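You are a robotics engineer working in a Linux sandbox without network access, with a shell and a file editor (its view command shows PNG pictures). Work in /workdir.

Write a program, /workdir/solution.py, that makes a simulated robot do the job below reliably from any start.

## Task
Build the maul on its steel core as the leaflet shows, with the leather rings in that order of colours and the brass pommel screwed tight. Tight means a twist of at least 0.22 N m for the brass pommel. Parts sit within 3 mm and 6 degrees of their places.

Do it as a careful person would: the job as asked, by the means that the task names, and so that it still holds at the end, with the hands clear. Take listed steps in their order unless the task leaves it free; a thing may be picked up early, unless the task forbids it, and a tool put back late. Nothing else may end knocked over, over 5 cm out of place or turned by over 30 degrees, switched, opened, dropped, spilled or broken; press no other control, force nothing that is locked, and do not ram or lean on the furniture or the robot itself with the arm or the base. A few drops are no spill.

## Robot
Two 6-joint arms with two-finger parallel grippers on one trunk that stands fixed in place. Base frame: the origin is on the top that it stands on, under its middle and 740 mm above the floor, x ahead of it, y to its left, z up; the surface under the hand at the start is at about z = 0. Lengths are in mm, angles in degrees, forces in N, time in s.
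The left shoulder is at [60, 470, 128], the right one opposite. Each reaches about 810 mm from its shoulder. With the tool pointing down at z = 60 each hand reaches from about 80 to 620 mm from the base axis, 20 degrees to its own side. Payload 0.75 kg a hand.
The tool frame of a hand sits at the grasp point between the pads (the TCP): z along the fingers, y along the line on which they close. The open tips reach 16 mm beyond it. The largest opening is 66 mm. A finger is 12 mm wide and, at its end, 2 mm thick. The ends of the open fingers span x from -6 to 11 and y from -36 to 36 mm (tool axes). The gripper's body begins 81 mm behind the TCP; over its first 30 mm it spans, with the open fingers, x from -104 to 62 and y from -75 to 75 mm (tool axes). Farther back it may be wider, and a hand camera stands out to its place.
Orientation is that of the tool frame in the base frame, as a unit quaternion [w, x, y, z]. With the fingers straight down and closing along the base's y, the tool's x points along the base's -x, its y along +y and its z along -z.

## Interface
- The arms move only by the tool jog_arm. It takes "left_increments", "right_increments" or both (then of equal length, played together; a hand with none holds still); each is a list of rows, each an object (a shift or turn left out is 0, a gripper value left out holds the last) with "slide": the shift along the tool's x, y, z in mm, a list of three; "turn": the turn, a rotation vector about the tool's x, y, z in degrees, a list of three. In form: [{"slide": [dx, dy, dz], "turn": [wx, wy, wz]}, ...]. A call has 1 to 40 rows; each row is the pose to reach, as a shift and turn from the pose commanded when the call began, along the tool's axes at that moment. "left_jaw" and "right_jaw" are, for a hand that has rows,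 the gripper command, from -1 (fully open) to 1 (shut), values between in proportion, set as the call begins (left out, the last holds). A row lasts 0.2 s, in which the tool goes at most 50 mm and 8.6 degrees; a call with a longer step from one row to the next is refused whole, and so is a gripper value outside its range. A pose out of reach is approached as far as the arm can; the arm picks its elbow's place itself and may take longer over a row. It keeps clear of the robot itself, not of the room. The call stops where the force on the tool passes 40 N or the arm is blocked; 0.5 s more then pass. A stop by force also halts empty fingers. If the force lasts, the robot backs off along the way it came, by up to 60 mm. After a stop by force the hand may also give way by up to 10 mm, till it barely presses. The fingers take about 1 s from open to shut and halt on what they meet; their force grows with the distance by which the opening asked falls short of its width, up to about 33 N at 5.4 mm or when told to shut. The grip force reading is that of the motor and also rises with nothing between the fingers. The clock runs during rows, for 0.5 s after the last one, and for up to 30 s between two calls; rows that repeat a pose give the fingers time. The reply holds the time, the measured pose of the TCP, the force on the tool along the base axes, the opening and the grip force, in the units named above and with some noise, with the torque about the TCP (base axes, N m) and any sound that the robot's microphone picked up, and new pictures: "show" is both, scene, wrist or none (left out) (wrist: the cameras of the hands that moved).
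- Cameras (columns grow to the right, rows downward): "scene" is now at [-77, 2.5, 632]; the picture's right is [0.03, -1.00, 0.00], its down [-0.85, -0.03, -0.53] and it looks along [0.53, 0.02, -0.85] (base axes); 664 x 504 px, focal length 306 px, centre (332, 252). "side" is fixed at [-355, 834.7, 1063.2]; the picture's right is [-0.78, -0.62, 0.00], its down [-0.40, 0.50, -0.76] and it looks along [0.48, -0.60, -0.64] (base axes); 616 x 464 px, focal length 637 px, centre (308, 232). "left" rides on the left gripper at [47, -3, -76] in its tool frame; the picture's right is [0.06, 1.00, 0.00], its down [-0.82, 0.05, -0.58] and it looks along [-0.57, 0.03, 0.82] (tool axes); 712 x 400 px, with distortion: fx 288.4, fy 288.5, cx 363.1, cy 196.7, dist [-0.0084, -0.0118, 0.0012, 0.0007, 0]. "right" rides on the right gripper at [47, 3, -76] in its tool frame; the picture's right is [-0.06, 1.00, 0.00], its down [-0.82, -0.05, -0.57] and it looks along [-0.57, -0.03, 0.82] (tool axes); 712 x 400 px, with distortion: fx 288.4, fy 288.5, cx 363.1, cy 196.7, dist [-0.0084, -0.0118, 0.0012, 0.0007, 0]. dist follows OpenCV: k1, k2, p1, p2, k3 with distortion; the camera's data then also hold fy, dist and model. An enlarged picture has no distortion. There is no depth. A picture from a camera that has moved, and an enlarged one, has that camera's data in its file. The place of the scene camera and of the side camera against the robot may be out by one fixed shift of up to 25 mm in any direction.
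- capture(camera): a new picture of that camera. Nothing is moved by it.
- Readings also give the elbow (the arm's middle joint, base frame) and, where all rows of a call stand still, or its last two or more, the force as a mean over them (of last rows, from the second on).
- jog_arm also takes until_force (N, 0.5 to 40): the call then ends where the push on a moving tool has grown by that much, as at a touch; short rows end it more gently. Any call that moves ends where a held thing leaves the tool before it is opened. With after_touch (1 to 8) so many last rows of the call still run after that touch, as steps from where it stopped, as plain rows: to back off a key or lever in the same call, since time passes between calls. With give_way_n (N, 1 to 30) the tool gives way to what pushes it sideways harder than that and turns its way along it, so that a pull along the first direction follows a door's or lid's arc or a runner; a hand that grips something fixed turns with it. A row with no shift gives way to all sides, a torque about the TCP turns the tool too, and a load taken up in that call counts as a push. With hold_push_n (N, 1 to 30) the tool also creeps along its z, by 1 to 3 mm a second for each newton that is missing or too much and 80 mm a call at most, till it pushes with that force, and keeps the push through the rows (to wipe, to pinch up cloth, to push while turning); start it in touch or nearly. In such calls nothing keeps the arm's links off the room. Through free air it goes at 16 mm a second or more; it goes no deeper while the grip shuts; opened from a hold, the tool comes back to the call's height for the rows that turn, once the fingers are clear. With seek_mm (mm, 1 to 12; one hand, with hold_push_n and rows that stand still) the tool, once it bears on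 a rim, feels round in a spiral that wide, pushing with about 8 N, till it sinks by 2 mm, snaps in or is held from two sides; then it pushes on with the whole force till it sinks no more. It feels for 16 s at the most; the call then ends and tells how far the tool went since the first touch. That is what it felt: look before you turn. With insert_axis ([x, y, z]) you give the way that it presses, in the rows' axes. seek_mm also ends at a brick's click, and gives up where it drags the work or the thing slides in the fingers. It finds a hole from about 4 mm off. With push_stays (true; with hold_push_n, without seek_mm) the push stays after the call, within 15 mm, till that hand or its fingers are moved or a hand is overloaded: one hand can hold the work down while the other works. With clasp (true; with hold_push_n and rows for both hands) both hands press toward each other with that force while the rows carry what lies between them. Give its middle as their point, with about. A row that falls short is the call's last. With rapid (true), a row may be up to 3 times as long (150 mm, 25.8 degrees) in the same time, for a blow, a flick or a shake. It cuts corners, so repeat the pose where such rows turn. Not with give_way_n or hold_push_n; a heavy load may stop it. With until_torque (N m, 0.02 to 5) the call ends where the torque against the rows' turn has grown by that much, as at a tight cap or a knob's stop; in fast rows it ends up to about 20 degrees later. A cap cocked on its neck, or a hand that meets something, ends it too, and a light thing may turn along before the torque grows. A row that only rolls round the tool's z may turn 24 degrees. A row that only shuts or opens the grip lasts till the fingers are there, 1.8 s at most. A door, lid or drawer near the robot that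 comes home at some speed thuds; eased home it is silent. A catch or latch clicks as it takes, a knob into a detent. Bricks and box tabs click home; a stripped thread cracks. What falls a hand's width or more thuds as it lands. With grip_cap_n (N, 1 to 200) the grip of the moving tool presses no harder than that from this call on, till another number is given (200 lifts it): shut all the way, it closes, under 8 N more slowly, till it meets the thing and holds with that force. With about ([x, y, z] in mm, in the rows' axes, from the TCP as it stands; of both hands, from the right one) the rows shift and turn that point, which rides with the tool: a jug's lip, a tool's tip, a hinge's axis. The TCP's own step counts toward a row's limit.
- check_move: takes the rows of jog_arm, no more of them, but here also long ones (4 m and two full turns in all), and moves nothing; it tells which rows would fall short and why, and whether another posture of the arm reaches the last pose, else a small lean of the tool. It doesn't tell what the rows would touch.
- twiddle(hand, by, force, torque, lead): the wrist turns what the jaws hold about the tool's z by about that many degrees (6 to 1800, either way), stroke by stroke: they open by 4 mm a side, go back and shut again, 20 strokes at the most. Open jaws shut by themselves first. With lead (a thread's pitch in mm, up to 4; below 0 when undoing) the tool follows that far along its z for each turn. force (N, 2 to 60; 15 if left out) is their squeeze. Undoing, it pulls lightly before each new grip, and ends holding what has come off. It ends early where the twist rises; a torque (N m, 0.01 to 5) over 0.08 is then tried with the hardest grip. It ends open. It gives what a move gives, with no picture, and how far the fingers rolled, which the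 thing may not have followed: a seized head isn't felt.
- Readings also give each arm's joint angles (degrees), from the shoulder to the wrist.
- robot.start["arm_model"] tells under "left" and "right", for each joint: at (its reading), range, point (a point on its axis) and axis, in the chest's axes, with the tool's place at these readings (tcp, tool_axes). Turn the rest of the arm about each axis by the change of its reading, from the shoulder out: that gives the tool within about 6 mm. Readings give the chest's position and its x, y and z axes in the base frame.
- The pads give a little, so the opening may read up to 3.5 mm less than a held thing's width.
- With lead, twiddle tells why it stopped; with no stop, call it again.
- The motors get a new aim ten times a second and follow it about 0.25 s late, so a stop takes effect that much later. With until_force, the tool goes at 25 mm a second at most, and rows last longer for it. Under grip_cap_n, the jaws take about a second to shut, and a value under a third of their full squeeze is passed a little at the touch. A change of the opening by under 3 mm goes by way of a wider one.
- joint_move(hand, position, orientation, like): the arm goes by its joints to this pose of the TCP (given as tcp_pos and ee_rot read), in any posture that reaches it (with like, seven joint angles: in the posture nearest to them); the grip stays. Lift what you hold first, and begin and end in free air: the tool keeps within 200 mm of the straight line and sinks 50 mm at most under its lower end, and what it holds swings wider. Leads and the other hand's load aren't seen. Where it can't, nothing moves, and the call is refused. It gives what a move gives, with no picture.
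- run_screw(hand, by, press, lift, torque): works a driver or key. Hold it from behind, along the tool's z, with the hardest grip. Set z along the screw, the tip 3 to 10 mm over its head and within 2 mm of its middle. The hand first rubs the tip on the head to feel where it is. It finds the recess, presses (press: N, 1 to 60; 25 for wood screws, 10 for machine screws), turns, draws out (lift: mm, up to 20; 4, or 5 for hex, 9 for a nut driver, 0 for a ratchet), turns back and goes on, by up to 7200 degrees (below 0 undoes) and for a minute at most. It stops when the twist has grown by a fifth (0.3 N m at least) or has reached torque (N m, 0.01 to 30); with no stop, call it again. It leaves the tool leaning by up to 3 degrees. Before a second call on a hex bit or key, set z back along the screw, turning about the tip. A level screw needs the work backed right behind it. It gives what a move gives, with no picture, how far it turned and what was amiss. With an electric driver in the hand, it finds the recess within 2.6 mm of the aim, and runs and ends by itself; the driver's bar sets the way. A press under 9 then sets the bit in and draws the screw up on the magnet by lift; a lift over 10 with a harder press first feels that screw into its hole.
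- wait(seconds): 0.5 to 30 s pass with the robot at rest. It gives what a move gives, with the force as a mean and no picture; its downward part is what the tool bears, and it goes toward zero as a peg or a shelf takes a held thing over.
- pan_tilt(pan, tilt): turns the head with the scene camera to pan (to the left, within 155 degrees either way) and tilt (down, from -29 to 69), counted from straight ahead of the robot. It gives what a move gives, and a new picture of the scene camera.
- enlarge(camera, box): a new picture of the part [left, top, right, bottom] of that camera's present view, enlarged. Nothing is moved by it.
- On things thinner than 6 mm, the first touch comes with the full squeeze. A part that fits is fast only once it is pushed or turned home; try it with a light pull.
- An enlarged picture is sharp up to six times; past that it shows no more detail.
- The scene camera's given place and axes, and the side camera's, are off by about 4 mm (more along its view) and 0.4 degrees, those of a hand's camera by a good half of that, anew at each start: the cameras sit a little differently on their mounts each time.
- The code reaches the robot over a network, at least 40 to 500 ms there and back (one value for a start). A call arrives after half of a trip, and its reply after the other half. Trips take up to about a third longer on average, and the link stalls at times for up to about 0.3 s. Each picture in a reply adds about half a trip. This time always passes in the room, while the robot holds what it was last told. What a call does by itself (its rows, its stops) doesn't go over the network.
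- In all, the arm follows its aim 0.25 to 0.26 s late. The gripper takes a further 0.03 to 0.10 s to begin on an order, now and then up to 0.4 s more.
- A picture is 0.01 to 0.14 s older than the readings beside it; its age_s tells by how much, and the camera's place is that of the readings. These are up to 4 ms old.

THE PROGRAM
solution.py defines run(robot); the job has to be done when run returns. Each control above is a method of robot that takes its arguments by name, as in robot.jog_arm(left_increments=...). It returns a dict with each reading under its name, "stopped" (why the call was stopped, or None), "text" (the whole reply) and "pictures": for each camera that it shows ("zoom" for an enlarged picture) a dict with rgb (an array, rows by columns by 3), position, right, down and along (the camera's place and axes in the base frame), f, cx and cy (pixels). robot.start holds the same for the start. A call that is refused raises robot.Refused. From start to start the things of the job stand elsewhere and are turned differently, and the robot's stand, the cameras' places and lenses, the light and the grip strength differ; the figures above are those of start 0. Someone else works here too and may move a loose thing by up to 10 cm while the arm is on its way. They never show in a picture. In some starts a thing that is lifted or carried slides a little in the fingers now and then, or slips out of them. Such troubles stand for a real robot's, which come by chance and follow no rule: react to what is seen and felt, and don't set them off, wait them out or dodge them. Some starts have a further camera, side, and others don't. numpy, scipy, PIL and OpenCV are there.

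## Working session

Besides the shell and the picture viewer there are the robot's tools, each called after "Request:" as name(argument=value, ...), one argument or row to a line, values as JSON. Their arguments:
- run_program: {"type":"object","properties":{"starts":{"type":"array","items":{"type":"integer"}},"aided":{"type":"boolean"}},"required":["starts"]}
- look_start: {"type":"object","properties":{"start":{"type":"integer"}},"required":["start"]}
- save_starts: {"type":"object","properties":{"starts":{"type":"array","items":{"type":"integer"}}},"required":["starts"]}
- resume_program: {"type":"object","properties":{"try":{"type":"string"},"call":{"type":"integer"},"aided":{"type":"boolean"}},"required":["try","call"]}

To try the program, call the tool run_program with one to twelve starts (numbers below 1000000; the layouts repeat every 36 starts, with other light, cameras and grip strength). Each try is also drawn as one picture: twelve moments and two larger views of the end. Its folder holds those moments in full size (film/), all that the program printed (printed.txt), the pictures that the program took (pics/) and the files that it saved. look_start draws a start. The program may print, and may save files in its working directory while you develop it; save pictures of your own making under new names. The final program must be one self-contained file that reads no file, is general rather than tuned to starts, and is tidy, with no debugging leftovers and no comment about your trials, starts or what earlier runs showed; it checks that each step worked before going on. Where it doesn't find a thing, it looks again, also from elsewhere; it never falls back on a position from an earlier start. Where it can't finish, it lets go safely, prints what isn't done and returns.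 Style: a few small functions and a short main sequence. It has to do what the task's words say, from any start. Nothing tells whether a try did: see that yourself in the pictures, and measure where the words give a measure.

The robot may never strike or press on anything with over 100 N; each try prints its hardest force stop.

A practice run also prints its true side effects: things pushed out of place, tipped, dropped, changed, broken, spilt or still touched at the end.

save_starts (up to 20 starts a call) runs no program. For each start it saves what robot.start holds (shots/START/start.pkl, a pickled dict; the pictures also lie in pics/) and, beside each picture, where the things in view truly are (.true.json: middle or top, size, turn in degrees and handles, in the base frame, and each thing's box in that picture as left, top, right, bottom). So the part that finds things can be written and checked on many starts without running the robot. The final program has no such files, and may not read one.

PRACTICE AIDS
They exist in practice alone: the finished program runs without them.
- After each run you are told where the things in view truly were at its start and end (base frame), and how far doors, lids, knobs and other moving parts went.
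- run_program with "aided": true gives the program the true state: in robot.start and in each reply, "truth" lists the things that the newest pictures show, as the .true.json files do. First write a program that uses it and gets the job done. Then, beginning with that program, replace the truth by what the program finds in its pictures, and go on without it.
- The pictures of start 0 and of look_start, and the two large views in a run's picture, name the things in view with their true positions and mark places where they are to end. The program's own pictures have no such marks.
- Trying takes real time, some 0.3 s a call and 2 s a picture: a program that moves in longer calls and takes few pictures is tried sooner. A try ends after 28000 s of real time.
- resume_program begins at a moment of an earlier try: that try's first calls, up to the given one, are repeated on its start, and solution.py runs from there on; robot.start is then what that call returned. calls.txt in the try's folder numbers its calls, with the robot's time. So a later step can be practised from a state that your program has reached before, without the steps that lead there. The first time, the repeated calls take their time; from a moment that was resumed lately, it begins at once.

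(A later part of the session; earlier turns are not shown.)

```bash
cd /workdir && cat src/10_base.py src/20_shapes.py src/30_view.py
```

```text
"""Builds the stacked leather maul on its steel core.

The head camera reads the leaflet and finds the parts. A hand takes each part,
centres it over the core with two cameras and slides it down. The pommel is
screwed on in strokes round the core. Lengths are in mm, angles in degrees.
"""
import itertools
from contextlib import suppress
from dataclasses import dataclass, replace

import cv2
import numpy as np
from scipy.ndimage import median_filter
from scipy.optimize import linear_sum_assignment
from scipy.signal import find_peaks
from scipy.spatial.transform import Rotation

norm, inv = np.linalg.norm, np.linalg.inv
UP = np.array([0.0, 0.0, 1.0])


class Setback(Exception):
    """A step did not work out."""


# ---------------------------------------------------------------- geometry

def unit(v):
    return v / (norm(v, axis=-1, keepdims=True) + 1e-12)


def frame(place=(0, 0, 0), turn=(0, 0, 0)):
    """4 x 4 poses from places and rotation vectors."""
    place, turn = np.broadcast_arrays(np.asarray(place, float), np.asarray(turn, float))
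    pose = np.tile(np.eye(4), place.shape[:-1] + (1, 1))
    turns = Rotation.from_rotvec(np.radians(turn).reshape(-1, 3))
    pose[..., :3, :3] = turns.as_matrix().reshape(turn.shape + (3,))
    pose[..., :3, 3] = place
    return pose


def spin(axis, angle):
    return frame(turn=np.multiply.outer(angle, np.eye(3)["xyz".index(axis)]))


def at(pose):
    return pose[..., :3, 3]


def axis_of(pose):
    return pose[..., :3, 2]


def turn_of(pose):
    return Rotation.from_matrix(pose[..., :3, :3]).as_rotvec(degrees=True)


def carry(pose, points):
    """Points given in the pose's axes, in base axes."""
    return points @ np.swapaxes(pose[..., :3, :3], -1, -2) + at(pose)[..., None, :]


def nudge(pose, shift=(0, 0, 0), turn=(0, 0, 0)):
    """The pose turned about its own origin and shifted, both in base axes."""
    return frame(at(pose) + shift, turn) @ frame(-at(pose)) @ pose


def between(start, goal, shares):
    return nudge(start, np.outer(shares, at(goal) - at(start)), np.outer(shares, turn_of(goal @ inv(start))))


def swing(a, b):
    """The shortest turn from direction a to direction b."""
    normal = np.cross(a, b)
    return unit(normal) * np.degrees(np.arctan2(norm(normal), a @ b))


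def tilt_between(a, b):
    return norm(swing(axis_of(a), axis_of(b)))


def bearing(v):
    return np.degrees(np.arctan2(v[..., 1], v[..., 0]))


def grid(*ranges):
    return np.array(list(itertools.product(*ranges)), float)


# ------------------------------------------------------------------ shapes

class Turned:
    """A round part: its profile as (radius, height) from below, its bore, and which corners show no edge."""

    def __init__(self, name, profile, bores=(0, 0), either_way=False, smooth=()):
        self.name, self.bores, self.either_way, self.smooth = name, bores, either_way, smooth
        self.profile = np.array(profile, float)
        self.radius, self.half = self.profile.max(axis=0)
        sides = np.diff(self.profile, axis=0)
        self.normals = np.vstack([(0, -1), unit(sides[:, ::-1] * (1, -1)), (0, 1)])
        self.corners = carry(spin("z", np.arange(0, 360, 20)), np.insert(self.profile, 1, 0, axis=1)).reshape(-1, 3)

    def edges(self, eye, count):
        """Points and directions of the edges seen from eye, in the part's axes."""
        angle = (np.arange(count) + 0.5) * 2 * np.pi / count
        out = np.c_[np.cos(angle), np.sin(angle), 0 * angle]
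        along = out[:, [1, 0, 2]] * (-1, 1, 0)
        corners = np.vstack([self.profile[:1], self.profile])
        level = (self.normals * (corners - (0, eye[2]))).sum(axis=1)
        facing = np.outer(self.normals[:, 0], out @ eye) > level[:, None]
        found, size = [], max(self.radius, 10)
        for i, (r, z) in enumerate(self.profile):
            seen = facing[i] ^ facing[i + 1] if i in self.smooth else facing[i] | facing[i + 1]
            seen &= np.diff(np.arange(count + 1) * r // size) > 0
            if i or self.bores[0]:
                found.append((r * out[seen] + z * UP, along[seen]))
        for end in (0, -1):
            if self.bores[end] and facing[end, 0]:
                found.append((self.bores[end] * out[::2] + self.profile[end, 1] * UP, along[::2]))
        for i, (low, high) in enumerate(zip(self.profile, self.profile[1:]), 1):
            cosine = level[i] / (self.normals[i, 0] * norm(eye[:2]) + 1e-9)
            steps = round(norm(high - low) * count / (5 * size))
            if abs(cosine) < 1 and steps:
                for a in np.arctan2(eye[1], eye[0]) + np.arccos(cosine) * np.array([-1, 1]):
                    plane = np.array([(np.cos(a), np.sin(a), 0), UP])
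                    found.append(line(low @ plane, high @ plane, steps))
        return [np.vstack(pieces) for pieces in zip(*found)]

    def distance(self, points):
        beside = np.hypot(points[..., 0], points[..., 1]) - self.radius
        beyond = np.maximum(points[..., 2] - self.half, self.profile[0, 1] - points[..., 2])
        return np.where((beside > 0) & (beyond > 0), np.hypot(beside, beyond), np.maximum(beside, beyond))


class Wire:
    """A thing known by its straight edges, given as chains of corners."""

    def __init__(self, name, *chains, box=()):
        self.name, self.box, self.corners = name, np.array(box), grid(*zip(*box))
        self.lines = [pair for chain in chains for pair in itertools.pairwise(np.array(chain, float))]

    def edges(self, eye, count):
        return [np.vstack(pieces) for pieces in zip(*(line(a, b, count // 2) for a, b in self.lines))]

    def distance(self, points):
        return np.maximum(self.box[0] - points, points - self.box[1]).max(axis=-1)


class Pile:
    """Round shapes on one axis, each given with its height and with how densely its edges count."""

    def __init__(self, *layers):
        self.layers = layers

    def edges(self, eye, count):
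        found = []
        for shape, z, density in self.layers:
            points, ways = shape.edges(eye - z * UP, count * density)
            points, seen = points + z * UP, np.ones(len(points), bool)
            sights = points + np.multiply.outer((1, 2, 4, 8, 16, 28), unit(eye - points))
            for other, height, _ in self.layers:
                if height != z:
                    seen &= other.distance(sights - height * UP).min(axis=0) > 0
            found.append((points[seen], ways[seen]))
        return [np.vstack(pieces) for pieces in zip(*found)]


def line(a, b, count):
    share = (np.arange(count)[:, None] + 0.5) / count
    return a + share * (b - a), np.tile(unit(b - a), (count, 1))


@dataclass(eq=False)
class Thing:
    """A shape at a pose, with what a picture has told of it."""
    shape: object
    pose: np.ndarray
    score: float = 0.0
    evidence: float = 0.0
    colour: np.ndarray = None
    doubt: np.ndarray = None


HEAD = Turned("head", [(25, -35), (27, -33), (27, 33), (25, 35)], (5.7, 5.7), True)
GUARD = Turned("brass guard", [(22, -7), (22, 1), (16.5, 7)], (6, 6))
RING = Turned("leather ring", [(16.5, -8.5), (16.5, 8.5)], (5.6, 5.6), True)
FERRULE = Turned("ferrule", [(16.3, -5), (17, -4.3), (17, 4.3), (16.3, 5)], (5.8, 5.8), True, (0, 3))
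POMMEL = Turned("brass pommel", [(16.2, -11.2), (18.1, -9.1), (18.1, 3), (16, 7.1), (7.4, 11.2)],
                (4.5, 0), smooth=(3, 4))
FINGER_EDGES = [(12, 44.5, -4), (7, 39.3, 16)], [(7, 33.2, 16), (-2, 33.2, 16), (-10, 35.7, -4)]
FINGERS = Wire("fingertips", *(np.multiply(chain, (1, side, 1)) for chain in FINGER_EDGES for side in (-1, 1)))
BOARD = Wire("board", [(-110, -300, 0), (110, -300, 0), (110, 300, 0), (-110, 300, 0), (-110, -300, 0)],
             [(-110, -300, -12), (-110, 300, -12)], box=[(-110, -300, -12), (110, 300, 0)])
LEAFLET = Wire("leaflet", [(-210, 0, 0), (210, 0, 0), (210, 300, 0), (-210, 300, 0), (-210, 0, 0)],
               box=[(-210, -10, -150), (210, 300, 0)])
HAND_BOXES = [Wire("gripper", box=[(-40, -77, -240), (64, 77, -70)]),
              Wire("motor", box=[(-112, -24, -145), (0, 24, -85)]),
              Wire("fingers", box=[(-15, -45, -70), (20, 45, 16)])]
BOARD_TOP, SEAT, TIP_HEIGHT = 12, 24, 231
THREAD_GAP, PITCH = 7, 1.25  # the way down the thread in all, and in one turn


def core_end(length):
    """So much of the core's upper end."""
    profile = [(r, z) for r, z in ((5, -17.8), (3.9, -13.8), (3.9, -2.3), (3, 0)) if z > 1 - length]
    return Turned("core", [(profile[0][0], -length)] + profile, smooth=range(len(profile) - 2))


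def column(place, radius, top):
    return Thing(Turned("column", [(radius, -top), (radius, 0)]), frame((place[0], place[1], top)))


# ------------------------------------------------------------------ seeing

class View:
    """A picture, the pose of its camera and its colour gradients."""

    def __init__(self, rgb, pose, focal, centre):
        self.rgb, self.pose, self.focal, self.centre = rgb, pose, focal, np.asarray(centre)
        self.size = np.array(rgb.shape[1::-1])
        tone = cv2.GaussianBlur(rgb.astype(np.float32), (0, 0), 0.9)
        self.slopes = [cv2.Sobel(tone, -1, *way) / 8 for way in ((1, 0), (0, 1))]
        self.light = cv2.blur(tone, (5, 5)) + 40

    def shrunk(self, factor):
        rgb = cv2.resize(self.rgb, None, fx=factor, fy=factor, interpolation=cv2.INTER_AREA)
        return View(rgb, self.pose, self.focal * factor, self.centre * factor)

    def depth(self, points):
        return (points - at(self.pose)) @ axis_of(self.pose)

    def pixels(self, points):
        local = (points - at(self.pose)) @ self.pose[:3, :3]
        return self.centre - 0.5 + self.focal * local[..., :2] / np.maximum(local[..., 2:], 1)

    def colours(self, points):
        return sample(self.rgb, self.pixels(points))

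    def outline(self, thing, count=60):
        """The thing's edge points in this picture, their pixels and their normals there."""
        points, ways = thing.shape.edges(carry(inv(thing.pose), at(self.pose))[0], count)
        points, ahead = carry(thing.pose, points), carry(thing.pose, points + 0.1 * ways)
        pixels = self.pixels(points)
        normals = unit(self.pixels(ahead) - pixels)[:, ::-1] * (-1, 1)
        return points, pixels, normals

    def covered(self, things, grown=0):
        """Which pixels the things cover, with a margin of so many mm."""
        mask = np.zeros(self.rgb.shape[:2], np.uint8)
        for thing in things:
            corners = self.pixels(carry(thing.pose, thing.shape.corners))
            hull = cv2.convexHull(np.clip(corners, -1e4, 1e4).astype(np.int32))
            margin = abs(grown) * self.focal / max(self.depth(at(thing.pose)), 100)
            cv2.fillConvexPoly(mask, hull, 1)
            cv2.polylines(mask, [hull], True, int(grown >= 0), int(2 * margin) + 1)
        return mask > 0

    def without(self, things):
        """This view, blind to all edges where it shows the things."""
        self.slopes = [slope * ~self.covered(things, 2)[..., None] for slope in self.slopes]
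        return self

    def contrast(self, pixels, normals, light):
        """From 0 to 1, how clear an edge crosses each pixel square to its normal."""
        du, dv = (sample(slope, pixels) / light for slope in self.slopes)
        nu, nv = normals[..., :1].astype(np.float32), normals[..., 1:].astype(np.float32)
        excess = np.maximum(norm(du * nu + dv * nv, axis=-1) - 1.5 * norm(du * nv - dv * nu, axis=-1), 0)
        return excess / (excess + 0.015)


def sample(image, pixels):
    places = pixels.astype(np.float32).reshape(len(pixels), -1, 2)
    return cv2.remap(image, places, None, cv2.INTER_LINEAR).reshape(*pixels.shape[:-1], -1)


def search(view, guesses, reach, grain):
    """Each guess slid across the picture to its best match, best first.

    reach is how far it may slide and grain the size of a step, both in mm.
    """
    depth = view.depth(at(guesses[0].pose))
    view = view.shrunk(min(1, depth / view.focal / grain))
    span = int(reach * view.focal / depth) + 1
    everywhere = np.dstack(np.meshgrid(*map(np.arange, view.size)))
    ways = spin("z", np.arange(0, 180, 15))[:, :2, 0]
    maps = np.array([np.pad(view.contrast(everywhere, way, 2 * view.light), 2 * span + 1) for way in ways])
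    windows = np.lib.stride_tricks.sliding_window_view(maps, (2 * span + 1,) * 2, axis=(1, 2))
    found = []
    for guess in guesses:
        _, pixels, normals = view.outline(guess, 32)
        u, v = np.clip(np.round(pixels) + span + 1, 0, view.size + 2 * span + 1).astype(int).T
        scores = windows[np.round(bearing(normals) / 15).astype(int) % 12, v, u].mean(axis=0)
        _, score, _, peak = cv2.minMaxLoc(scores)
        shift = view.pose[:3, :2] @ (np.array(peak) - span) * view.depth(at(guess.pose)) / view.focal
        found.append(replace(guess, pose=nudge(guess.pose, shift), score=score))
    return sorted(found, key=lambda thing: -thing.score)


def edge_offsets(view, thing, reach):
    """For each edge point: its pixel's rates with the pose, the offset to the nearest edge, and a weight."""
    points, pixels, normals = view.outline(thing)
    steps = np.linspace(-reach, reach, 25)
    light = np.maximum(sample(view.light, pixels[:, None]), 40)
    contrast = view.contrast(pixels[:, None] + steps[:, None] * normals[:, None], normals[:, None], light)
    peaks = contrast[:, 1:-1] * (contrast[:, 1:-1] >= np.maximum(contrast[:, 2:], contrast[:, :-2]))
    peaks *= np.exp(-0.7 * (steps[1:-1] / reach) ** 2)
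    offsets = steps[1 + peaks.argmax(axis=1)]
    moves = [*np.eye(3), *(np.radians(np.cross(a, points - at(thing.pose))) for a in np.eye(3))]
    rates = np.array([((view.pixels(points + 0.01 * m) - pixels) * normals).sum(axis=1) * 100 for m in moves]).T
    inside = ((pixels > 0) & (pixels < view.size)).all(axis=1)
    return rates[inside], offsets[inside], peaks.max(axis=1)[inside]


def fit(view, thing, place_doubt, turn_doubt, first_reach=8):
    """The thing moved until its outline lies on the view's edges, which are first sought within so many pixels."""
    stiffness, total = 3 / np.r_[np.ones(3) * place_doubt, np.ones(3) * turn_doubt] ** 2, np.zeros(6)
    for reach in (*np.geomspace(first_reach, 2, 5), 2):
        rates, offsets, weights = edge_offsets(view, thing, reach)
        step = np.zeros(6)
        for spread in reach / np.array([1.5, 2, 3]):
            trust = weights / (1 + ((offsets - rates @ step) / spread) ** 2) ** 2
            doubt = inv(rates.T * trust @ rates + np.diag(stiffness))
            step = doubt @ (rates.T * trust @ offsets - stiffness * total)
        total += step
        score = weights[abs(offsets - rates @ step) < 1.2].sum() / max(len(weights), 40)
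        thing = replace(thing, pose=nudge(thing.pose, step[:3], step[3:]), score=score, doubt=3 * doubt)
    return thing


def best(things):
    return max(things, key=lambda thing: thing.score)


def as_far_as(view, thing, point):
    """The thing, moved along the line of sight until it is as far away as the point."""
    return at_depths(view, thing, [norm(point - at(view.pose)) - norm(at(thing.pose) - at(view.pose))])[0]


def at_depths(view, thing, shifts):
    """Copies of the thing, moved along the line of sight."""
    sight = unit(at(thing.pose) - at(view.pose))
    return [replace(thing, pose=nudge(thing.pose, sight * shift)) for shift in shifts]
```

```bash
cd /workdir && cat src/40_arm.py src/42_hand.py
```

```text
# -------------------------------------------------------------------- arms

UPPER_ARM, FOREARM, WRIST_TO_TCP, ELBOW_KINK = 305.9, 300.0, 199.75, 11.23


def arm_pose(shoulder, joints):
    """The tool's pose at these joint angles."""
    q = np.moveaxis(joints, -1, 0)
    return (frame(shoulder) @ spin("z", q[0]) @ spin("y", q[1] + ELBOW_KINK) @ frame(UPPER_ARM * UP)
            @ spin("y", q[2] - ELBOW_KINK) @ frame(FOREARM * UP)
            @ spin("z", q[3]) @ spin("y", q[4]) @ spin("z", q[5]) @ frame(WRIST_TO_TCP * UP))


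def arm_joints(shoulder, pose):
    """The joint angles for this tool pose, elbow up; toward a pose beyond its reach the arm stretches out."""
    wrist = at(pose) - WRIST_TO_TCP * axis_of(pose) - shoulder
    cosine = ((wrist ** 2).sum(axis=-1) - UPPER_ARM ** 2 - FOREARM ** 2) / (2 * UPPER_ARM * FOREARM)
    bend = np.arccos(np.clip(cosine, -1, 0.951))
    lean = (np.arctan2(norm(wrist[..., :2], axis=-1), wrist[..., 2])
            - np.arctan2(FOREARM * np.sin(bend), UPPER_ARM + FOREARM * np.cos(bend)))
    rest = inv(spin("z", bearing(wrist)) @ spin("y", np.degrees(lean + bend))) @ pose
    return np.stack([bearing(wrist), np.degrees(lean) - ELBOW_KINK, np.degrees(bend) + ELBOW_KINK,
                     bearing(axis_of(rest)), np.degrees(np.arccos(np.clip(rest[..., 2, 2], -1, 1))),
                     bearing(rest[..., 2, :2] * (-1, 1))], axis=-1)


JOINT_RANGE = np.array([(-150, -60, 30, -140, 12, -165), (150, 65, 168, 140, 120, 165)])
FRICTION = np.array([(-0.13, -1.15, -0.75, -0.2, -0.45, -0.2),  # by how much a joint trails its aim, either way
                     (0.13, 0.8, 0.2, 0.2, 0.05, 0.2)])
DROOP = np.array([0, 0.2, 0, 0, 2.3, 0])
OPEN, PAD = 66, np.array([2.5, 0, 4])


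def hand_hull(opening):
    """Points on the skin of a hand, in its tool axes."""
    parts = [grid((-24, 0, 24), np.linspace(-77, 77, 9), (-80, -108)),
             grid((-35, 0, 35), (-35, 0, 35), (-130, -160, -190, -220)),
             grid((44, 64), (-11, 11), (-94, -80)), grid([55], (-11, 11), [-71])]
    parts += [grid([x], (-22, 0, 22), [z]) for x, z in
              ((-36, -84), (-42, -112), (-60, -112), (-78, -102), (-97, -90), (-112, -118), (-75, -140))]
    for back in (0, 8, 16, 28, 41, 56, 71, 86):
        wide, outer = min(6 + 0.31 * back, 28), opening / 2 + min(3 + 0.35 * back, 26)
        inner = opening / 2 + 0.1 * back
        parts.append(grid(PAD[0] + np.array([-wide, 0, wide]), (-outer, -inner, inner, outer), [16 - back]))
    return np.vstack(parts)


def camera_pose(picture):
    pose = np.eye(4)
    pose[:3] = np.transpose([picture[key] for key in ("right", "down", "along", "position")])
    return pose


class Rig:
    """The robot and its newest readings."""

    def __init__(self, robot):
        self.robot, self.readings = robot, dict(robot.start)

    def call(self, control, **arguments):
        reply = getattr(self.robot, control)(**arguments)
        self.readings.update(reply)
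        return reply

    def close_up(self, camera, pose, fix, point, radius):
        """An enlarged view of all within radius of the point. fix takes the camera's given pose to its true one."""
        lens = self.robot.start["pictures"][camera]
        size = np.array(lens["rgb"].shape[1::-1])
        local = carry(inv(fix @ pose), point)[0]
        half = size / 2 * np.clip(2 * radius * lens["f"] / abs(local[2]) / size[1], 1 / 6, 1)
        middle = np.clip((lens["cx"], lens["cy"]) + lens["f"] * local[:2] / local[2], half, size - half)
        zoom = self.call("enlarge", camera=camera, box=np.r_[middle - half, middle + half].tolist())["pictures"]["zoom"]
        return View(zoom["rgb"], fix @ camera_pose(zoom), zoom["f"], (zoom["cx"], zoom["cy"]))


class Head:
    """The scene camera. fix takes its given pose to its true one."""

    def __init__(self, rig):
        self.rig, self.fix = rig, np.eye(4)
        self.given = self.pan = None

    def turn(self, pan):
        if pan != self.pan:
            self.pan, self.given = pan, camera_pose(self.rig.call("pan_tilt", pan=pan, tilt=54)["pictures"]["scene"])

    def look(self, point, radius):
        return self.rig.close_up("scene", self.given, self.fix, point, radius)


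class Hand:
    """One arm. Its joints truly stand off their readings by a sag, which it learns from what it sees."""

    def __init__(self, rig, side):
        self.rig, self.side, self.sign = rig, side, 1 if side == "left" else -1
        self.shoulder = np.add(rig.readings["chest position"], rig.readings["arm_model"][side]["point"][1])
        self.lens = inv(self.read_pose()) @ camera_pose(rig.readings["pictures"][side])
        self.lens_fix, self.sags, self.friction = np.eye(4), [], FRICTION
        self.opening, self.load, self.source, self.stopped = OPEN, None, None, None
        self.aim_afresh()
        if np.allclose(self.aim[:3, :3], np.diag([-1, 1, -1]), atol=0.03):
            self.aim[:3, :3] = np.diag([-1, 1, -1])

    def aim_afresh(self):
        self.aim, self.plan = self.read_pose(), self.joints(self.read_pose())
        self.lead = np.zeros(6)

    def pin_aim(self):
        """Tells the arm its aim outright, since rows count from it and a row that fell short has moved it."""
        with suppress(self.rig.robot.Refused):
            self.rig.call("joint_move", hand=self.side, position=at(self.aim).tolist(),
                          orientation=np.roll(Rotation.from_matrix(self.aim[:3, :3]).as_quat(), 1).tolist(),
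                          like=self.reading("joint angles").tolist())

    def reading(self, name):
        return np.array(self.rig.readings[f"{self.side}_{name}"])

    def read_pose(self):
        joints = np.delete(self.reading("joint angles"), 2) * (-self.sign, 1, 1, -self.sign, 1, -self.sign)
        pose = arm_pose(self.shoulder, joints)
        return nudge(pose, self.reading("tcp_pos") - at(pose))

    def sag(self, joints):
        """The sag in this posture, from the nearest postures in which it was learnt."""
        if not self.sags:
            return DROOP
        postures, sags = np.moveaxis(self.sags, 1, 0)
        return np.average(sags, axis=0, weights=(9 + ((postures - joints) ** 2).sum(axis=1)) ** -2.0)

    def true_joints(self, read):
        return read + self.sag(read + self.sag(read))

    def joints(self, pose=None):
        return self.true_joints(self.joints(self.read_pose())) if pose is None else arm_joints(self.shoulder, pose)

    def pose(self, joints=None):
        return arm_pose(self.shoulder, self.joints() if joints is None else joints)

    def planned(self):
        return self.pose(self.true_joints(self.plan))

    def held(self):
        return replace(self.load, pose=self.pose() @ self.load.pose)

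    def look(self, point, radius):
        read = self.read_pose()
        return self.rig.close_up(self.side, read @ self.lens, self.pose() @ self.lens_fix @ inv(read), point, radius)

    def learn_sag(self, seen, true, tilt_doubt=0.5):
        """Corrects the sag so that the thing that the hand has seen comes to lie at its true pose."""
        joints, relative = self.joints(), inv(self.pose()) @ seen.pose
        spread, noise = np.diag([1, 1, 1, 2, 2, 2]), np.diag([0.01] * 3 + [tilt_doubt ** 2] * 3)
        noise[3:, 3:] += 4 * seen.doubt[3:, 3:]
        for _ in range(2):
            poses = self.pose(joints + np.vstack([np.zeros(6), 0.1 * np.eye(6)])) @ relative
            misses = np.c_[at(true) - at(poses), np.degrees(np.cross(axis_of(poses), axis_of(true)))]
            rates = 10 * (misses[0] - misses[1:]).T
            joints = joints + spread @ rates.T @ np.linalg.solve(rates @ spread @ rates.T + noise, misses[0])
            noise[3:, 3:] *= 100
        self.sags = [entry for entry in self.sags if norm(entry[0] - joints) > 18]
        self.sags.append((joints, joints - self.joints(self.read_pose())))

    def jog(self, steps, opening, options):
        """Sends these steps as rows. Tells whether they were run to the end."""
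        if opening is not None:
            self.opening, options = opening, {**options, f"{self.side}_jaw": float(1 - 2 * opening / OPEN)}
        rows = [{"slide": at(step).tolist(), "turn": turn_of(step).tolist()} for step in steps]
        reply = self.rig.call("jog_arm", **{f"{self.side}_increments": rows}, **options)
        self.aim, self.stopped = self.aim @ steps[-1], reply["stopped"]
        if self.stopped or "out of reach" in reply["text"]:
            self.aim_afresh()
            if "now the measured one" not in reply["text"]:
                self.pin_aim()
        if self.load and self.reading("gripper_width") < 6:
            lost, self.load = self.load, None
            raise Setback(f"the {lost.shape.name} slipped out of the fingers")
        return not self.stopped

    def grip(self, opening):
        """Opens or shuts the fingers where the hand is. Returns the width between them."""
        self.load = None
        self.jog([np.eye(4)], opening, {})
        return float(self.reading("gripper_width"))

    def play(self, path, opening=None, ahead=6, **options):
        """Runs through these joint angles, each joint aimed ahead by its friction. Tells whether it got through."""
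        aims = [self.aim]
        for joints in np.clip(path, *JOINT_RANGE):
            joints = joints - self.sag(joints)
            self.lead, self.plan = np.clip(self.lead + ahead * (joints - self.plan), *self.friction), joints
            step = inv(aims[-1]) @ self.pose(joints + self.lead)
            count = int(max(norm(at(step)) / 49, norm(turn_of(step)) / 8.3)) + 1
            aims += [aims[-1] @ frame(at(step) * k / count, turn_of(step) * k / count) for k in range(1, count + 1)]
        return all(self.jog(inv(self.aim) @ aims[k:k + 40], opening, options) for k in range(1, len(aims), 40))

    def slide(self, goal, step=12, **options):
        start = self.planned()
        count = int(max(norm(at(goal) - at(start)), 5 * norm(turn_of(goal @ inv(start)))) / step) + 1
        return self.play(self.joints(between(start, goal, np.arange(1, count + 1) / count)), **options)

    def shove(self, shift, step=8):
        """Shifts the aim without turning it at all, which is the most exact way to make a short move."""
        count = int(norm(shift) / step) + 1
        aims = nudge(self.aim, np.outer(np.arange(1, count + 3).clip(max=count) / count, shift))
        self.plan = self.joints(aims[-1]) - self.lead
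        return self.jog(inv(self.aim) @ aims, None, {})

    def take_stock(self, before=None):
        """Plans on from where the joints stand. Their trail since they left the angles before tells their friction."""
        joints = self.joints(self.read_pose())
        pushed = self.lead == self.friction
        self.plan, self.lead = joints, np.clip(self.plan + self.lead - joints, -4, 4)
        ways, width = np.array([[-1], [1]]), FRICTION[1] - FRICTION[0]
        edges = self.friction
        if before is not None:
            moved = ways * (joints - before) > 0.04
            edges = np.where(pushed, self.lead + 0.05 * ways * width * ~moved, edges)
            edges = np.where(ways * (joints - before) > 0.25, self.lead, edges)
        self.friction = self.lead + ways * np.clip(ways * (edges - self.lead), 0, width)

    def settle(self, goal, within, shares=(0.5, 0.7), point=PAD):
        """Closes in on the goal in ever shorter steps, till this point of the tool is within so many mm of it."""
        for share in (*shares, 1, 1, 1, 0):
            miss = (carry(goal, point) - carry(self.pose(), point))[0]
            if norm(miss / within) < 1 or not share:
                return norm(miss / within) < 3
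            before = self.joints(self.read_pose())
            if not (self.slide(nudge(goal, (share - 1) * miss), 8) if norm(miss) > 15 else self.shove(share * miss)):
                return False
            self.take_stock(before)

    def hull(self):
        if self.load is None:
            return hand_hull(max(self.opening, 40))
        return np.vstack([hand_hull(2 * self.load.shape.radius), carry(self.load.pose, self.load.shape.corners)])

    def clearance(self, joints, hull, obstacles):
        """How far the hand and forearm stay from all obstacles; below 0 also where a joint is out of range."""
        poses = self.pose(joints)
        elbow = frame(self.shoulder) @ spin("z", joints[..., 0]) @ spin("y", joints[..., 1] + ELBOW_KINK)
        elbow, wrist = carry(elbow, UPPER_ARM * UP[None]), carry(poses, -WRIST_TO_TCP * UP[None])
        points = np.concatenate([carry(poses, hull), wrist + np.linspace(0, 1, 12)[:, None] * (elbow - wrist)], -2)
        margins = np.r_[np.clip(0.08 * (16 - hull[:, 2]), 0, 12), [45] * 12]
        gaps = points[..., 2]
        for thing in obstacles:
            gaps = np.minimum(gaps, thing.shape.distance((points - at(thing.pose)) @ thing.pose[:3, :3]))
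        in_range = ((joints > JOINT_RANGE[0]) & (joints < JOINT_RANGE[1])).all(axis=-1)
        return np.where(in_range, (gaps - margins).min(axis=-1), -99)

    def by_joints(self, start, end):
        poses = self.pose(np.linspace(start, end, 6))
        steps = inv(poses[:-1]) @ poses[1:]
        count = int(5 * max(norm(at(steps), axis=1).max() / 18, norm(turn_of(steps), axis=1).max() / 3.6)) + 1
        return np.linspace(start, end, count + 1)[1:]

    def route(self, goal, obstacles):
        """Joint angles that lead to the goal by the shortest detour that keeps clear of the obstacles."""
        start, end, hull = self.true_joints(self.plan), self.joints(goal), self.hull()
        rng = np.random.default_rng(0)
        shares = rng.uniform((0, 0.5), (0.5, 1), (250, 2))[..., None]
        detours = rng.normal((0, -8, -4, 0, 4, 0), (10, 15, 15, 8, 15, 8), (250, 6)) * np.linspace(0, 2, 250)[:, None]
        choice = (-12, None)
        for vias in start + shares * (end - start) + detours[:, None]:
            if self.clearance(np.linspace(*vias, 5), hull, obstacles).min() < 0:
                continue
            path = np.vstack([self.by_joints(*ends) for ends in itertools.pairwise([start, *vias, end])])
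            gaps = self.clearance(np.clip(path, *JOINT_RANGE + [[0.1], [-0.1]]), hull, obstacles)
            rise = 3 * np.arange(len(path))
            spare = (gaps - np.minimum(25, np.minimum(gaps[0] + rise, gaps[-1] + rise[::-1]))).min()
            choice = max(choice, (spare, path), key=lambda entry: entry[0])
            if spare > -2:
                break
        if choice[1] is None:
            raise Setback(f"the {self.side} hand finds no clear way")
        return choice[1]

    def travel(self, goal, obstacles, opening=None):
        """Goes to the goal round the obstacles, and once more slowly if it is stopped."""
        for pace in (2, 1):
            if abs(self.joints(goal) - self.joints()).max() < 3 and opening in (None, self.opening):
                return
            path, self.friction = self.route(goal, obstacles), (self.friction + FRICTION) / 2
            if self.play([path[0], *path[pace:-2:pace], *path[-2:], path[-1]], opening):
                return self.take_stock()
        raise Setback(f"the {self.side} hand is held up")
```

```bash
cd /workdir && cat src/50_find.py
```

```text
# ----------------------------------------------------------------- finding

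STEPS = [HEAD, GUARD] + 6 * [RING] + [FERRULE, POMMEL]
DRAWN_AT = [(-80, 208), (0, 226), (80, 226), (160, 226), (-160, 139),  # where on the leaflet each step's part is drawn
            (-80, 139), (0, 137), (80, 137), (160, 142), (-160, 53)]
PRINT_CURVE = (-1.6, -1.3, -0.95, -0.6, 0), (-1.42, -0.74, -0.3, -0.1, 0.05)  # from printed tones to real ones
HUES = np.array([(1, 0, 0.12), (-1, 1, 0.12), (0, -1, 0.12)])  # from tones to redness, yellowness and lightness
WOOD = np.array([0.13, 0.24, -0.01])
ATTITUDES = [spin("z", turn) @ spin("y", tilt) for tilt in range(0, 181, 15)
             for turn in np.linspace(0, 360, int(23.9 * np.sin(np.radians(tilt))) + 1, endpoint=False)]


def height_of(step):
    """The height of the stack before that step."""
    return SEAT + sum(2 * shape.half for shape in STEPS[:step])


def find(view, thing, reach, tilt_doubt):
    """The thing in this view, within reach of where it is expected and tilted by about tilt_doubt at most."""
    across = view.pose[:3, 0], np.cross(view.pose[:3, 0], axis_of(thing.pose))
    depths = np.linspace(-1, 1, 7) * (0.4 * reach + 0.03 * view.depth(at(thing.pose)))
    tilts = grid(*2 * [(-tilt_doubt, 0, tilt_doubt) if tilt_doubt > 1 else (0,)]) @ across
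    guesses = [guess for pose in nudge(thing.pose, turn=tilts)
               for guess in at_depths(view, replace(thing, pose=pose), depths)]
    found = [fit(view, match, 20, tilt_doubt) for match in search(view, guesses, reach, 0.5)[:16]]
    return max(found, key=lambda seen: seen.score - 0.02 * (tilt_between(seen.pose, thing.pose) / tilt_doubt) ** 2)


def find_sheet(head, shape, poses, radius):
    """The board or the leaflet, near any of the poses. The head turns about until it shows."""
    for pan in (0, 35, -35):
        head.turn(pan)
        view = head.look(carry(head.given, 500 * UP)[0], 600)
        matches = search(view, [Thing(shape, pose) for pose in poses], 40, 5)[:8]
        rough = best(fit(view, match, 30, (0.5, 0.5, 10), 5) for match in matches)
        view = head.look(carry(rough.pose, shape.box.mean(axis=0) * (1, 1, 0))[0], radius)
        matches = search(view, at_depths(view, rough, range(-20, 21, 5)), 10, 1.5)[:4]
        sheet = best(fit(view, match, 30, (0.5, 0.5, 10), 5) for match in matches)
        if sheet.score > 0.6:
            return sheet, view
    raise Setback(f"the {shape.name} is not to be seen")


def find_board(head):
    """The board. Its level top and the foot of the head's own pole tell where the scene camera truly is."""
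    poses = [frame((x, y, BOARD_TOP), turn * UP)
             for x, y, turn in grid(range(210, 491, 40), range(-240, 241, 60), range(-12, 13, 4))]
    board, _ = find_sheet(head, BOARD, poses, 330)
    head.fix = frame((*at(board.pose)[:2], BOARD_TOP), swing(axis_of(board.pose), UP)) @ frame(-at(board.pose))
    foot = column((1.4, 0), 50.8, 30)
    view = head.look(at(foot.pose), 100)
    matches = search(view, at_depths(view, foot, range(-20, 21, 5)), 35, 1)
    seen = best(fit(view, match, (20, 20, 3), 0.1, 4) for match in matches)
    if seen.score < 0.3:
        raise Setback("the scene camera does not show the foot of its pole")
    seen, = at_depths(view, seen, [at(seen.pose)[2] - at(foot.pose)[2]])
    head.fix = frame((at(foot.pose) - at(seen.pose)) * (1, 1, 0)) @ head.fix
    return replace(board, pose=head.fix @ board.pose)


def tones(pixels):
    return np.log(pixels + 12.0)


def mid_tone(pixels):
    return tones(np.median(pixels.reshape(-1, 3), axis=0))


def read_leaflet(head):
    """The leaflet, and the colour in which it draws the part of each step."""
    poses = [frame((x, y, 6), (turn - 90) * UP) @ spin("x", 60)
             for x, y, turn in grid(range(360, 681, 40), range(-660, 661, 60), range(-15, 16, 5))]
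    leaflet, view = find_sheet(head, LEAFLET, poses, 230)
    patch = grid(np.r_[-9:-4, 5:10], range(-2, 3), [0])
    inks, paper = ([mid_tone(view.colours(carry(leaflet.pose, patch + (x - aside, y, 0)))) for x, y in DRAWN_AT]
                   for aside in (0, 26))
    return leaflet, np.interp(np.subtract(inks, paper), *PRINT_CURVE) @ HUES


def at_rest(view, part, board):
    """The part, moved along the line of sight until it rests on the board or on the mat."""
    up = axis_of(part.pose)[2]
    lowest = at(part.pose)[2] + (part.shape.profile @ (-norm(axis_of(part.pose)[:2]), up)).min()
    low, high = at_depths(view, part, (np.array([0, BOARD_TOP]) - lowest) / unit(at(part.pose) - at(view.pose))[2])
    margin = 25 if 0.17 < abs(up) < 0.985 else -3
    return high if (abs(at(inv(board.pose) @ high.pose)) < BOARD.box[1] - margin)[:2].all() else low


def evidence(view, part, board):
    """How much speaks for the part: the length of edge that it explains, less for an unlikely way to lie."""
    up, beside = axis_of(part.pose)[2], (abs(at(inv(board.pose) @ part.pose)) - BOARD.box[1])[:2].max()
    unlikely = (0.17 < abs(up) < 0.985 and abs(beside - 8) > 20) + (up < 0.6 and part.shape is not HEAD)
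    return (part.score - 0.2 - 0.07 * unlikely) * len(view.outline(part, 32)[0]) * part.shape.radius / 5


def match_shape(view, spot, shape, chart):
    """The best match of the shape at the spot, however it may lie."""
    board = chart.board
    guesses = [at_rest(view, Thing(shape, frame(spot) @ attitude), board)
               for attitude in ATTITUDES if attitude[2, 2] > -0.1 or not shape.either_way]
    matches = search(view, guesses, max(shape.radius, shape.half), shape.radius / 14)[:30]
    matches.sort(key=lambda part: -evidence(view, replace(part, score=part.score + 0.1), board) * chart.filling(part))
    found = [at_rest(view, fit(view, at_rest(view, match, board), 3, 20, shape.radius / 2), board)
             for match in matches[:8]]
    for part in found:
        part.evidence = evidence(view, part, board) * chart.filling(part)
    part = max(found, key=lambda part: part.evidence)
    if axis_of(part.pose)[2] > 0.99:
        part = at_rest(view, replace(part, pose=frame(at(part.pose))), board)
    return replace(part, colour=mid_tone(view.rgb[view.covered([part])]) @ HUES - chart.white)


class Chart(View):
    """A view turned square to the board, 2 mm a pixel. odd tells how unlike wood or mat each pixel is."""

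    def __init__(self, view, board, margin, hiding):
        self.board = board
        self.corner = board.pose @ frame(BOARD.box[1] + (margin, margin, 0)) @ spin("z", -90) @ spin("x", 180)
        rows, columns = BOARD.box[1, :2] + margin
        places = self.place(np.dstack(np.meshgrid(range(columns), range(rows))))
        eye = carry(inv(self.corner), at(view.pose))[0]
        rgb = cv2.GaussianBlur(view.colours(places), (0, 0), 0.6)
        super().__init__(rgb, self.corner @ frame(eye), -eye[2] / 2, eye[:2] / 2)
        in_view = sample(np.ones(view.rgb.shape[:2]), view.pixels(places))[..., 0] > 0.99
        self.shown = in_view & ~self.covered(hiding, 3)
        colours, wood = tones(self.rgb) @ HUES, (slice(margin // 2, -margin // 2),) * 2
        self.white = np.median(colours[wood][self.shown[wood]], axis=0) - WOOD
        stripes = np.median(np.where(self.shown[..., None], colours, self.white + WOOD)[wood], axis=1, keepdims=True)
        rest = colours[wood] - stripes
        rest -= median_filter(rest * (norm(rest, axis=-1, keepdims=True) < 0.22), (1, 45, 1))
        odd = colours[..., 0] - np.percentile(colours[self.shown, 0], 20)
        odd[wood] = 2.5 * norm(rest, axis=-1)
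        self.odd = cv2.morphologyEx(np.clip(odd - 0.08, 0, 0.4) * self.shown, cv2.MORPH_OPEN, np.ones((4, 4)))

    def place(self, pixels):
        return carry(self.corner, np.insert(2 * pixels + 1.0, 2, 0, axis=-1))

    def filling(self, part):
        """From 0 to 1, how well odd pixels fill the part."""
        inside = self.covered([part])
        return np.sqrt(np.minimum(8 * self.odd[inside], 1).sum() / (1 + np.where(self.shown, 1, 0.3)[inside].sum()))


class Bench:
    """What is known of the robot, of the loose parts and of the stack on the core."""

    def __init__(self, head, hands):
        self.head, self.hands = head, hands
        self.board = find_board(head)
        self.leaflet, self.colours = read_leaflet(head)
        self.finds, self.grasps, self.step = [], [], 0

    @property
    def tip(self):
        return np.r_[at(self.board.pose)[:2], TIP_HEIGHT]

    @property
    def top(self):
        return height_of(self.step)

    @property
    def stack(self):
        return [self.stacked(step) for step in range(self.step)]

    def stacked(self, step):
        return Thing(STEPS[step], frame((*self.tip[:2], height_of(step) + STEPS[step].half)))

    def other(self, hand):
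        return self.hands[hand is self.hands[0]]

    def upright(self):
        return [column(self.tip, 5, TIP_HEIGHT), *self.stack]

    def fixtures(self, hands):
        columns = [(self.tip, 43, SEAT), ((-10, 0), 65, 200)]
        columns += [(hand.shoulder, *size) for hand in self.hands for size in ((108, 15), (65, 170))]
        return [*(column(*sizes) for sizes in columns), *self.upright(),
                *(Thing(box, hand.pose()) for hand in hands for box in HAND_BOXES)]

    def obstacles(self, hand):
        robot = column(hand.shoulder, 93, 170), *self.fixtures([self.other(hand)])
        return [self.board, self.leaflet, *robot, *self.loose().values()]

    def merit(self, matches, step):
        """Above 0 where the find with these matches may be the part for that step."""
        part, wanted = matches[STEPS[step]], self.colours[step]
        return np.log(max(part.evidence, 1) / 14) - 4 * norm(part.colour - wanted) / (1 + 1.5 * norm(wanted[:2]))

    def loose(self):
        """The parts found so far, by their steps. A find holds the best match of each shape at one spot."""
        steps = range(self.step, len(STEPS))
        merits = [self.merit(matches, step) for step in steps for matches in self.finds]
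        merits = np.reshape(merits, (len(steps), len(self.finds)))
        pairs = zip(*linear_sum_assignment(merits.clip(0), maximize=True))
        return {steps[i]: self.finds[k][STEPS[steps[i]]] for i, k in pairs if merits[i, k] > 0}

    def forget(self, part):
        self.finds = [matches for matches in self.finds if part not in matches.values()]

    def follow_board(self, view):
        seen = fit(view, search(view, [self.board], 25, 2)[0], (20, 20, 0.01), (0.01, 0.01, 5))
        if seen.score > 0.5 and abs(carry(seen.pose, BOARD.corners) - carry(self.board.pose, BOARD.corners)).max() > 3:
            self.board = seen

    def survey(self, camera, margin):
        """Forgets the parts that are gone, and looks closely at all else that lies within margin of the board."""
        view = camera.look(at(self.board.pose), 280 + margin)
        if camera is self.head:
            self.follow_board(view)
        chart = Chart(view, self.board, margin, [self.leaflet, *self.fixtures(self.hands)])
        for part in self.loose().values():
            inside = chart.covered([part])
            if chart.shown[inside].sum() > 0.7 * inside.sum() and fit(view, part, 2, 2, 3).score < 0.55 * part.score:
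                self.forget(part)
        unexplained = chart.odd * ~chart.covered(self.loose().values(), 7)
        for _ in range(25):
            blots = cv2.GaussianBlur(unexplained, (0, 0), 5, borderType=cv2.BORDER_CONSTANT)
            _, strength, _, pixel = cv2.minMaxLoc(blots)
            if strength < 0.04:
                break
            self.inspect(camera, chart, pixel, unexplained)

    def inspect(self, camera, chart, pixel, unexplained):
        """Looks closely at this pixel of the chart, notes a part there, and strikes it from what is unexplained."""
        spot = chart.place(np.array(pixel))[0]
        view = camera.look(spot, 50).without(self.upright())
        matches = {shape: match_shape(view, spot, shape, chart) for shape in set(STEPS[self.step:])}
        step = max(range(self.step, len(STEPS)), key=lambda step: self.merit(matches, step))
        inside = chart.covered([matches[STEPS[step]]], 7)
        if self.merit(matches, step) > 0 and unexplained[inside].sum() > 0.5 * chart.odd[inside].sum():
            self.finds.append(matches)
            unexplained[inside] = 0
        cv2.circle(unexplained, pixel, 11, 0, -1)

    def shows_stacked(self, camera):
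        """Whether this camera shows the part of the present step in its place on the core."""
        place = self.stacked(self.step)
        place.pose = nudge(place.pose, THREAD_GAP * UP * (place.shape is POMMEL))
        view = camera.look(at(place.pose), place.shape.half + 40)
        seen = find(view, place, 10, 1)
        across = at(as_far_as(view, seen, at(place.pose)).pose) - at(place.pose)
        return seen.score > 0.4 and norm(across) < 5 and norm(at(seen.pose) - at(place.pose)) < 18

    def check_stack(self):
        """Goes on to the next step if the present part sits on the core. Tells whether it does."""
        sits = any(self.shows_stacked(camera) for camera in (self.head, *self.hands))
        self.step += sits
        return sits
```

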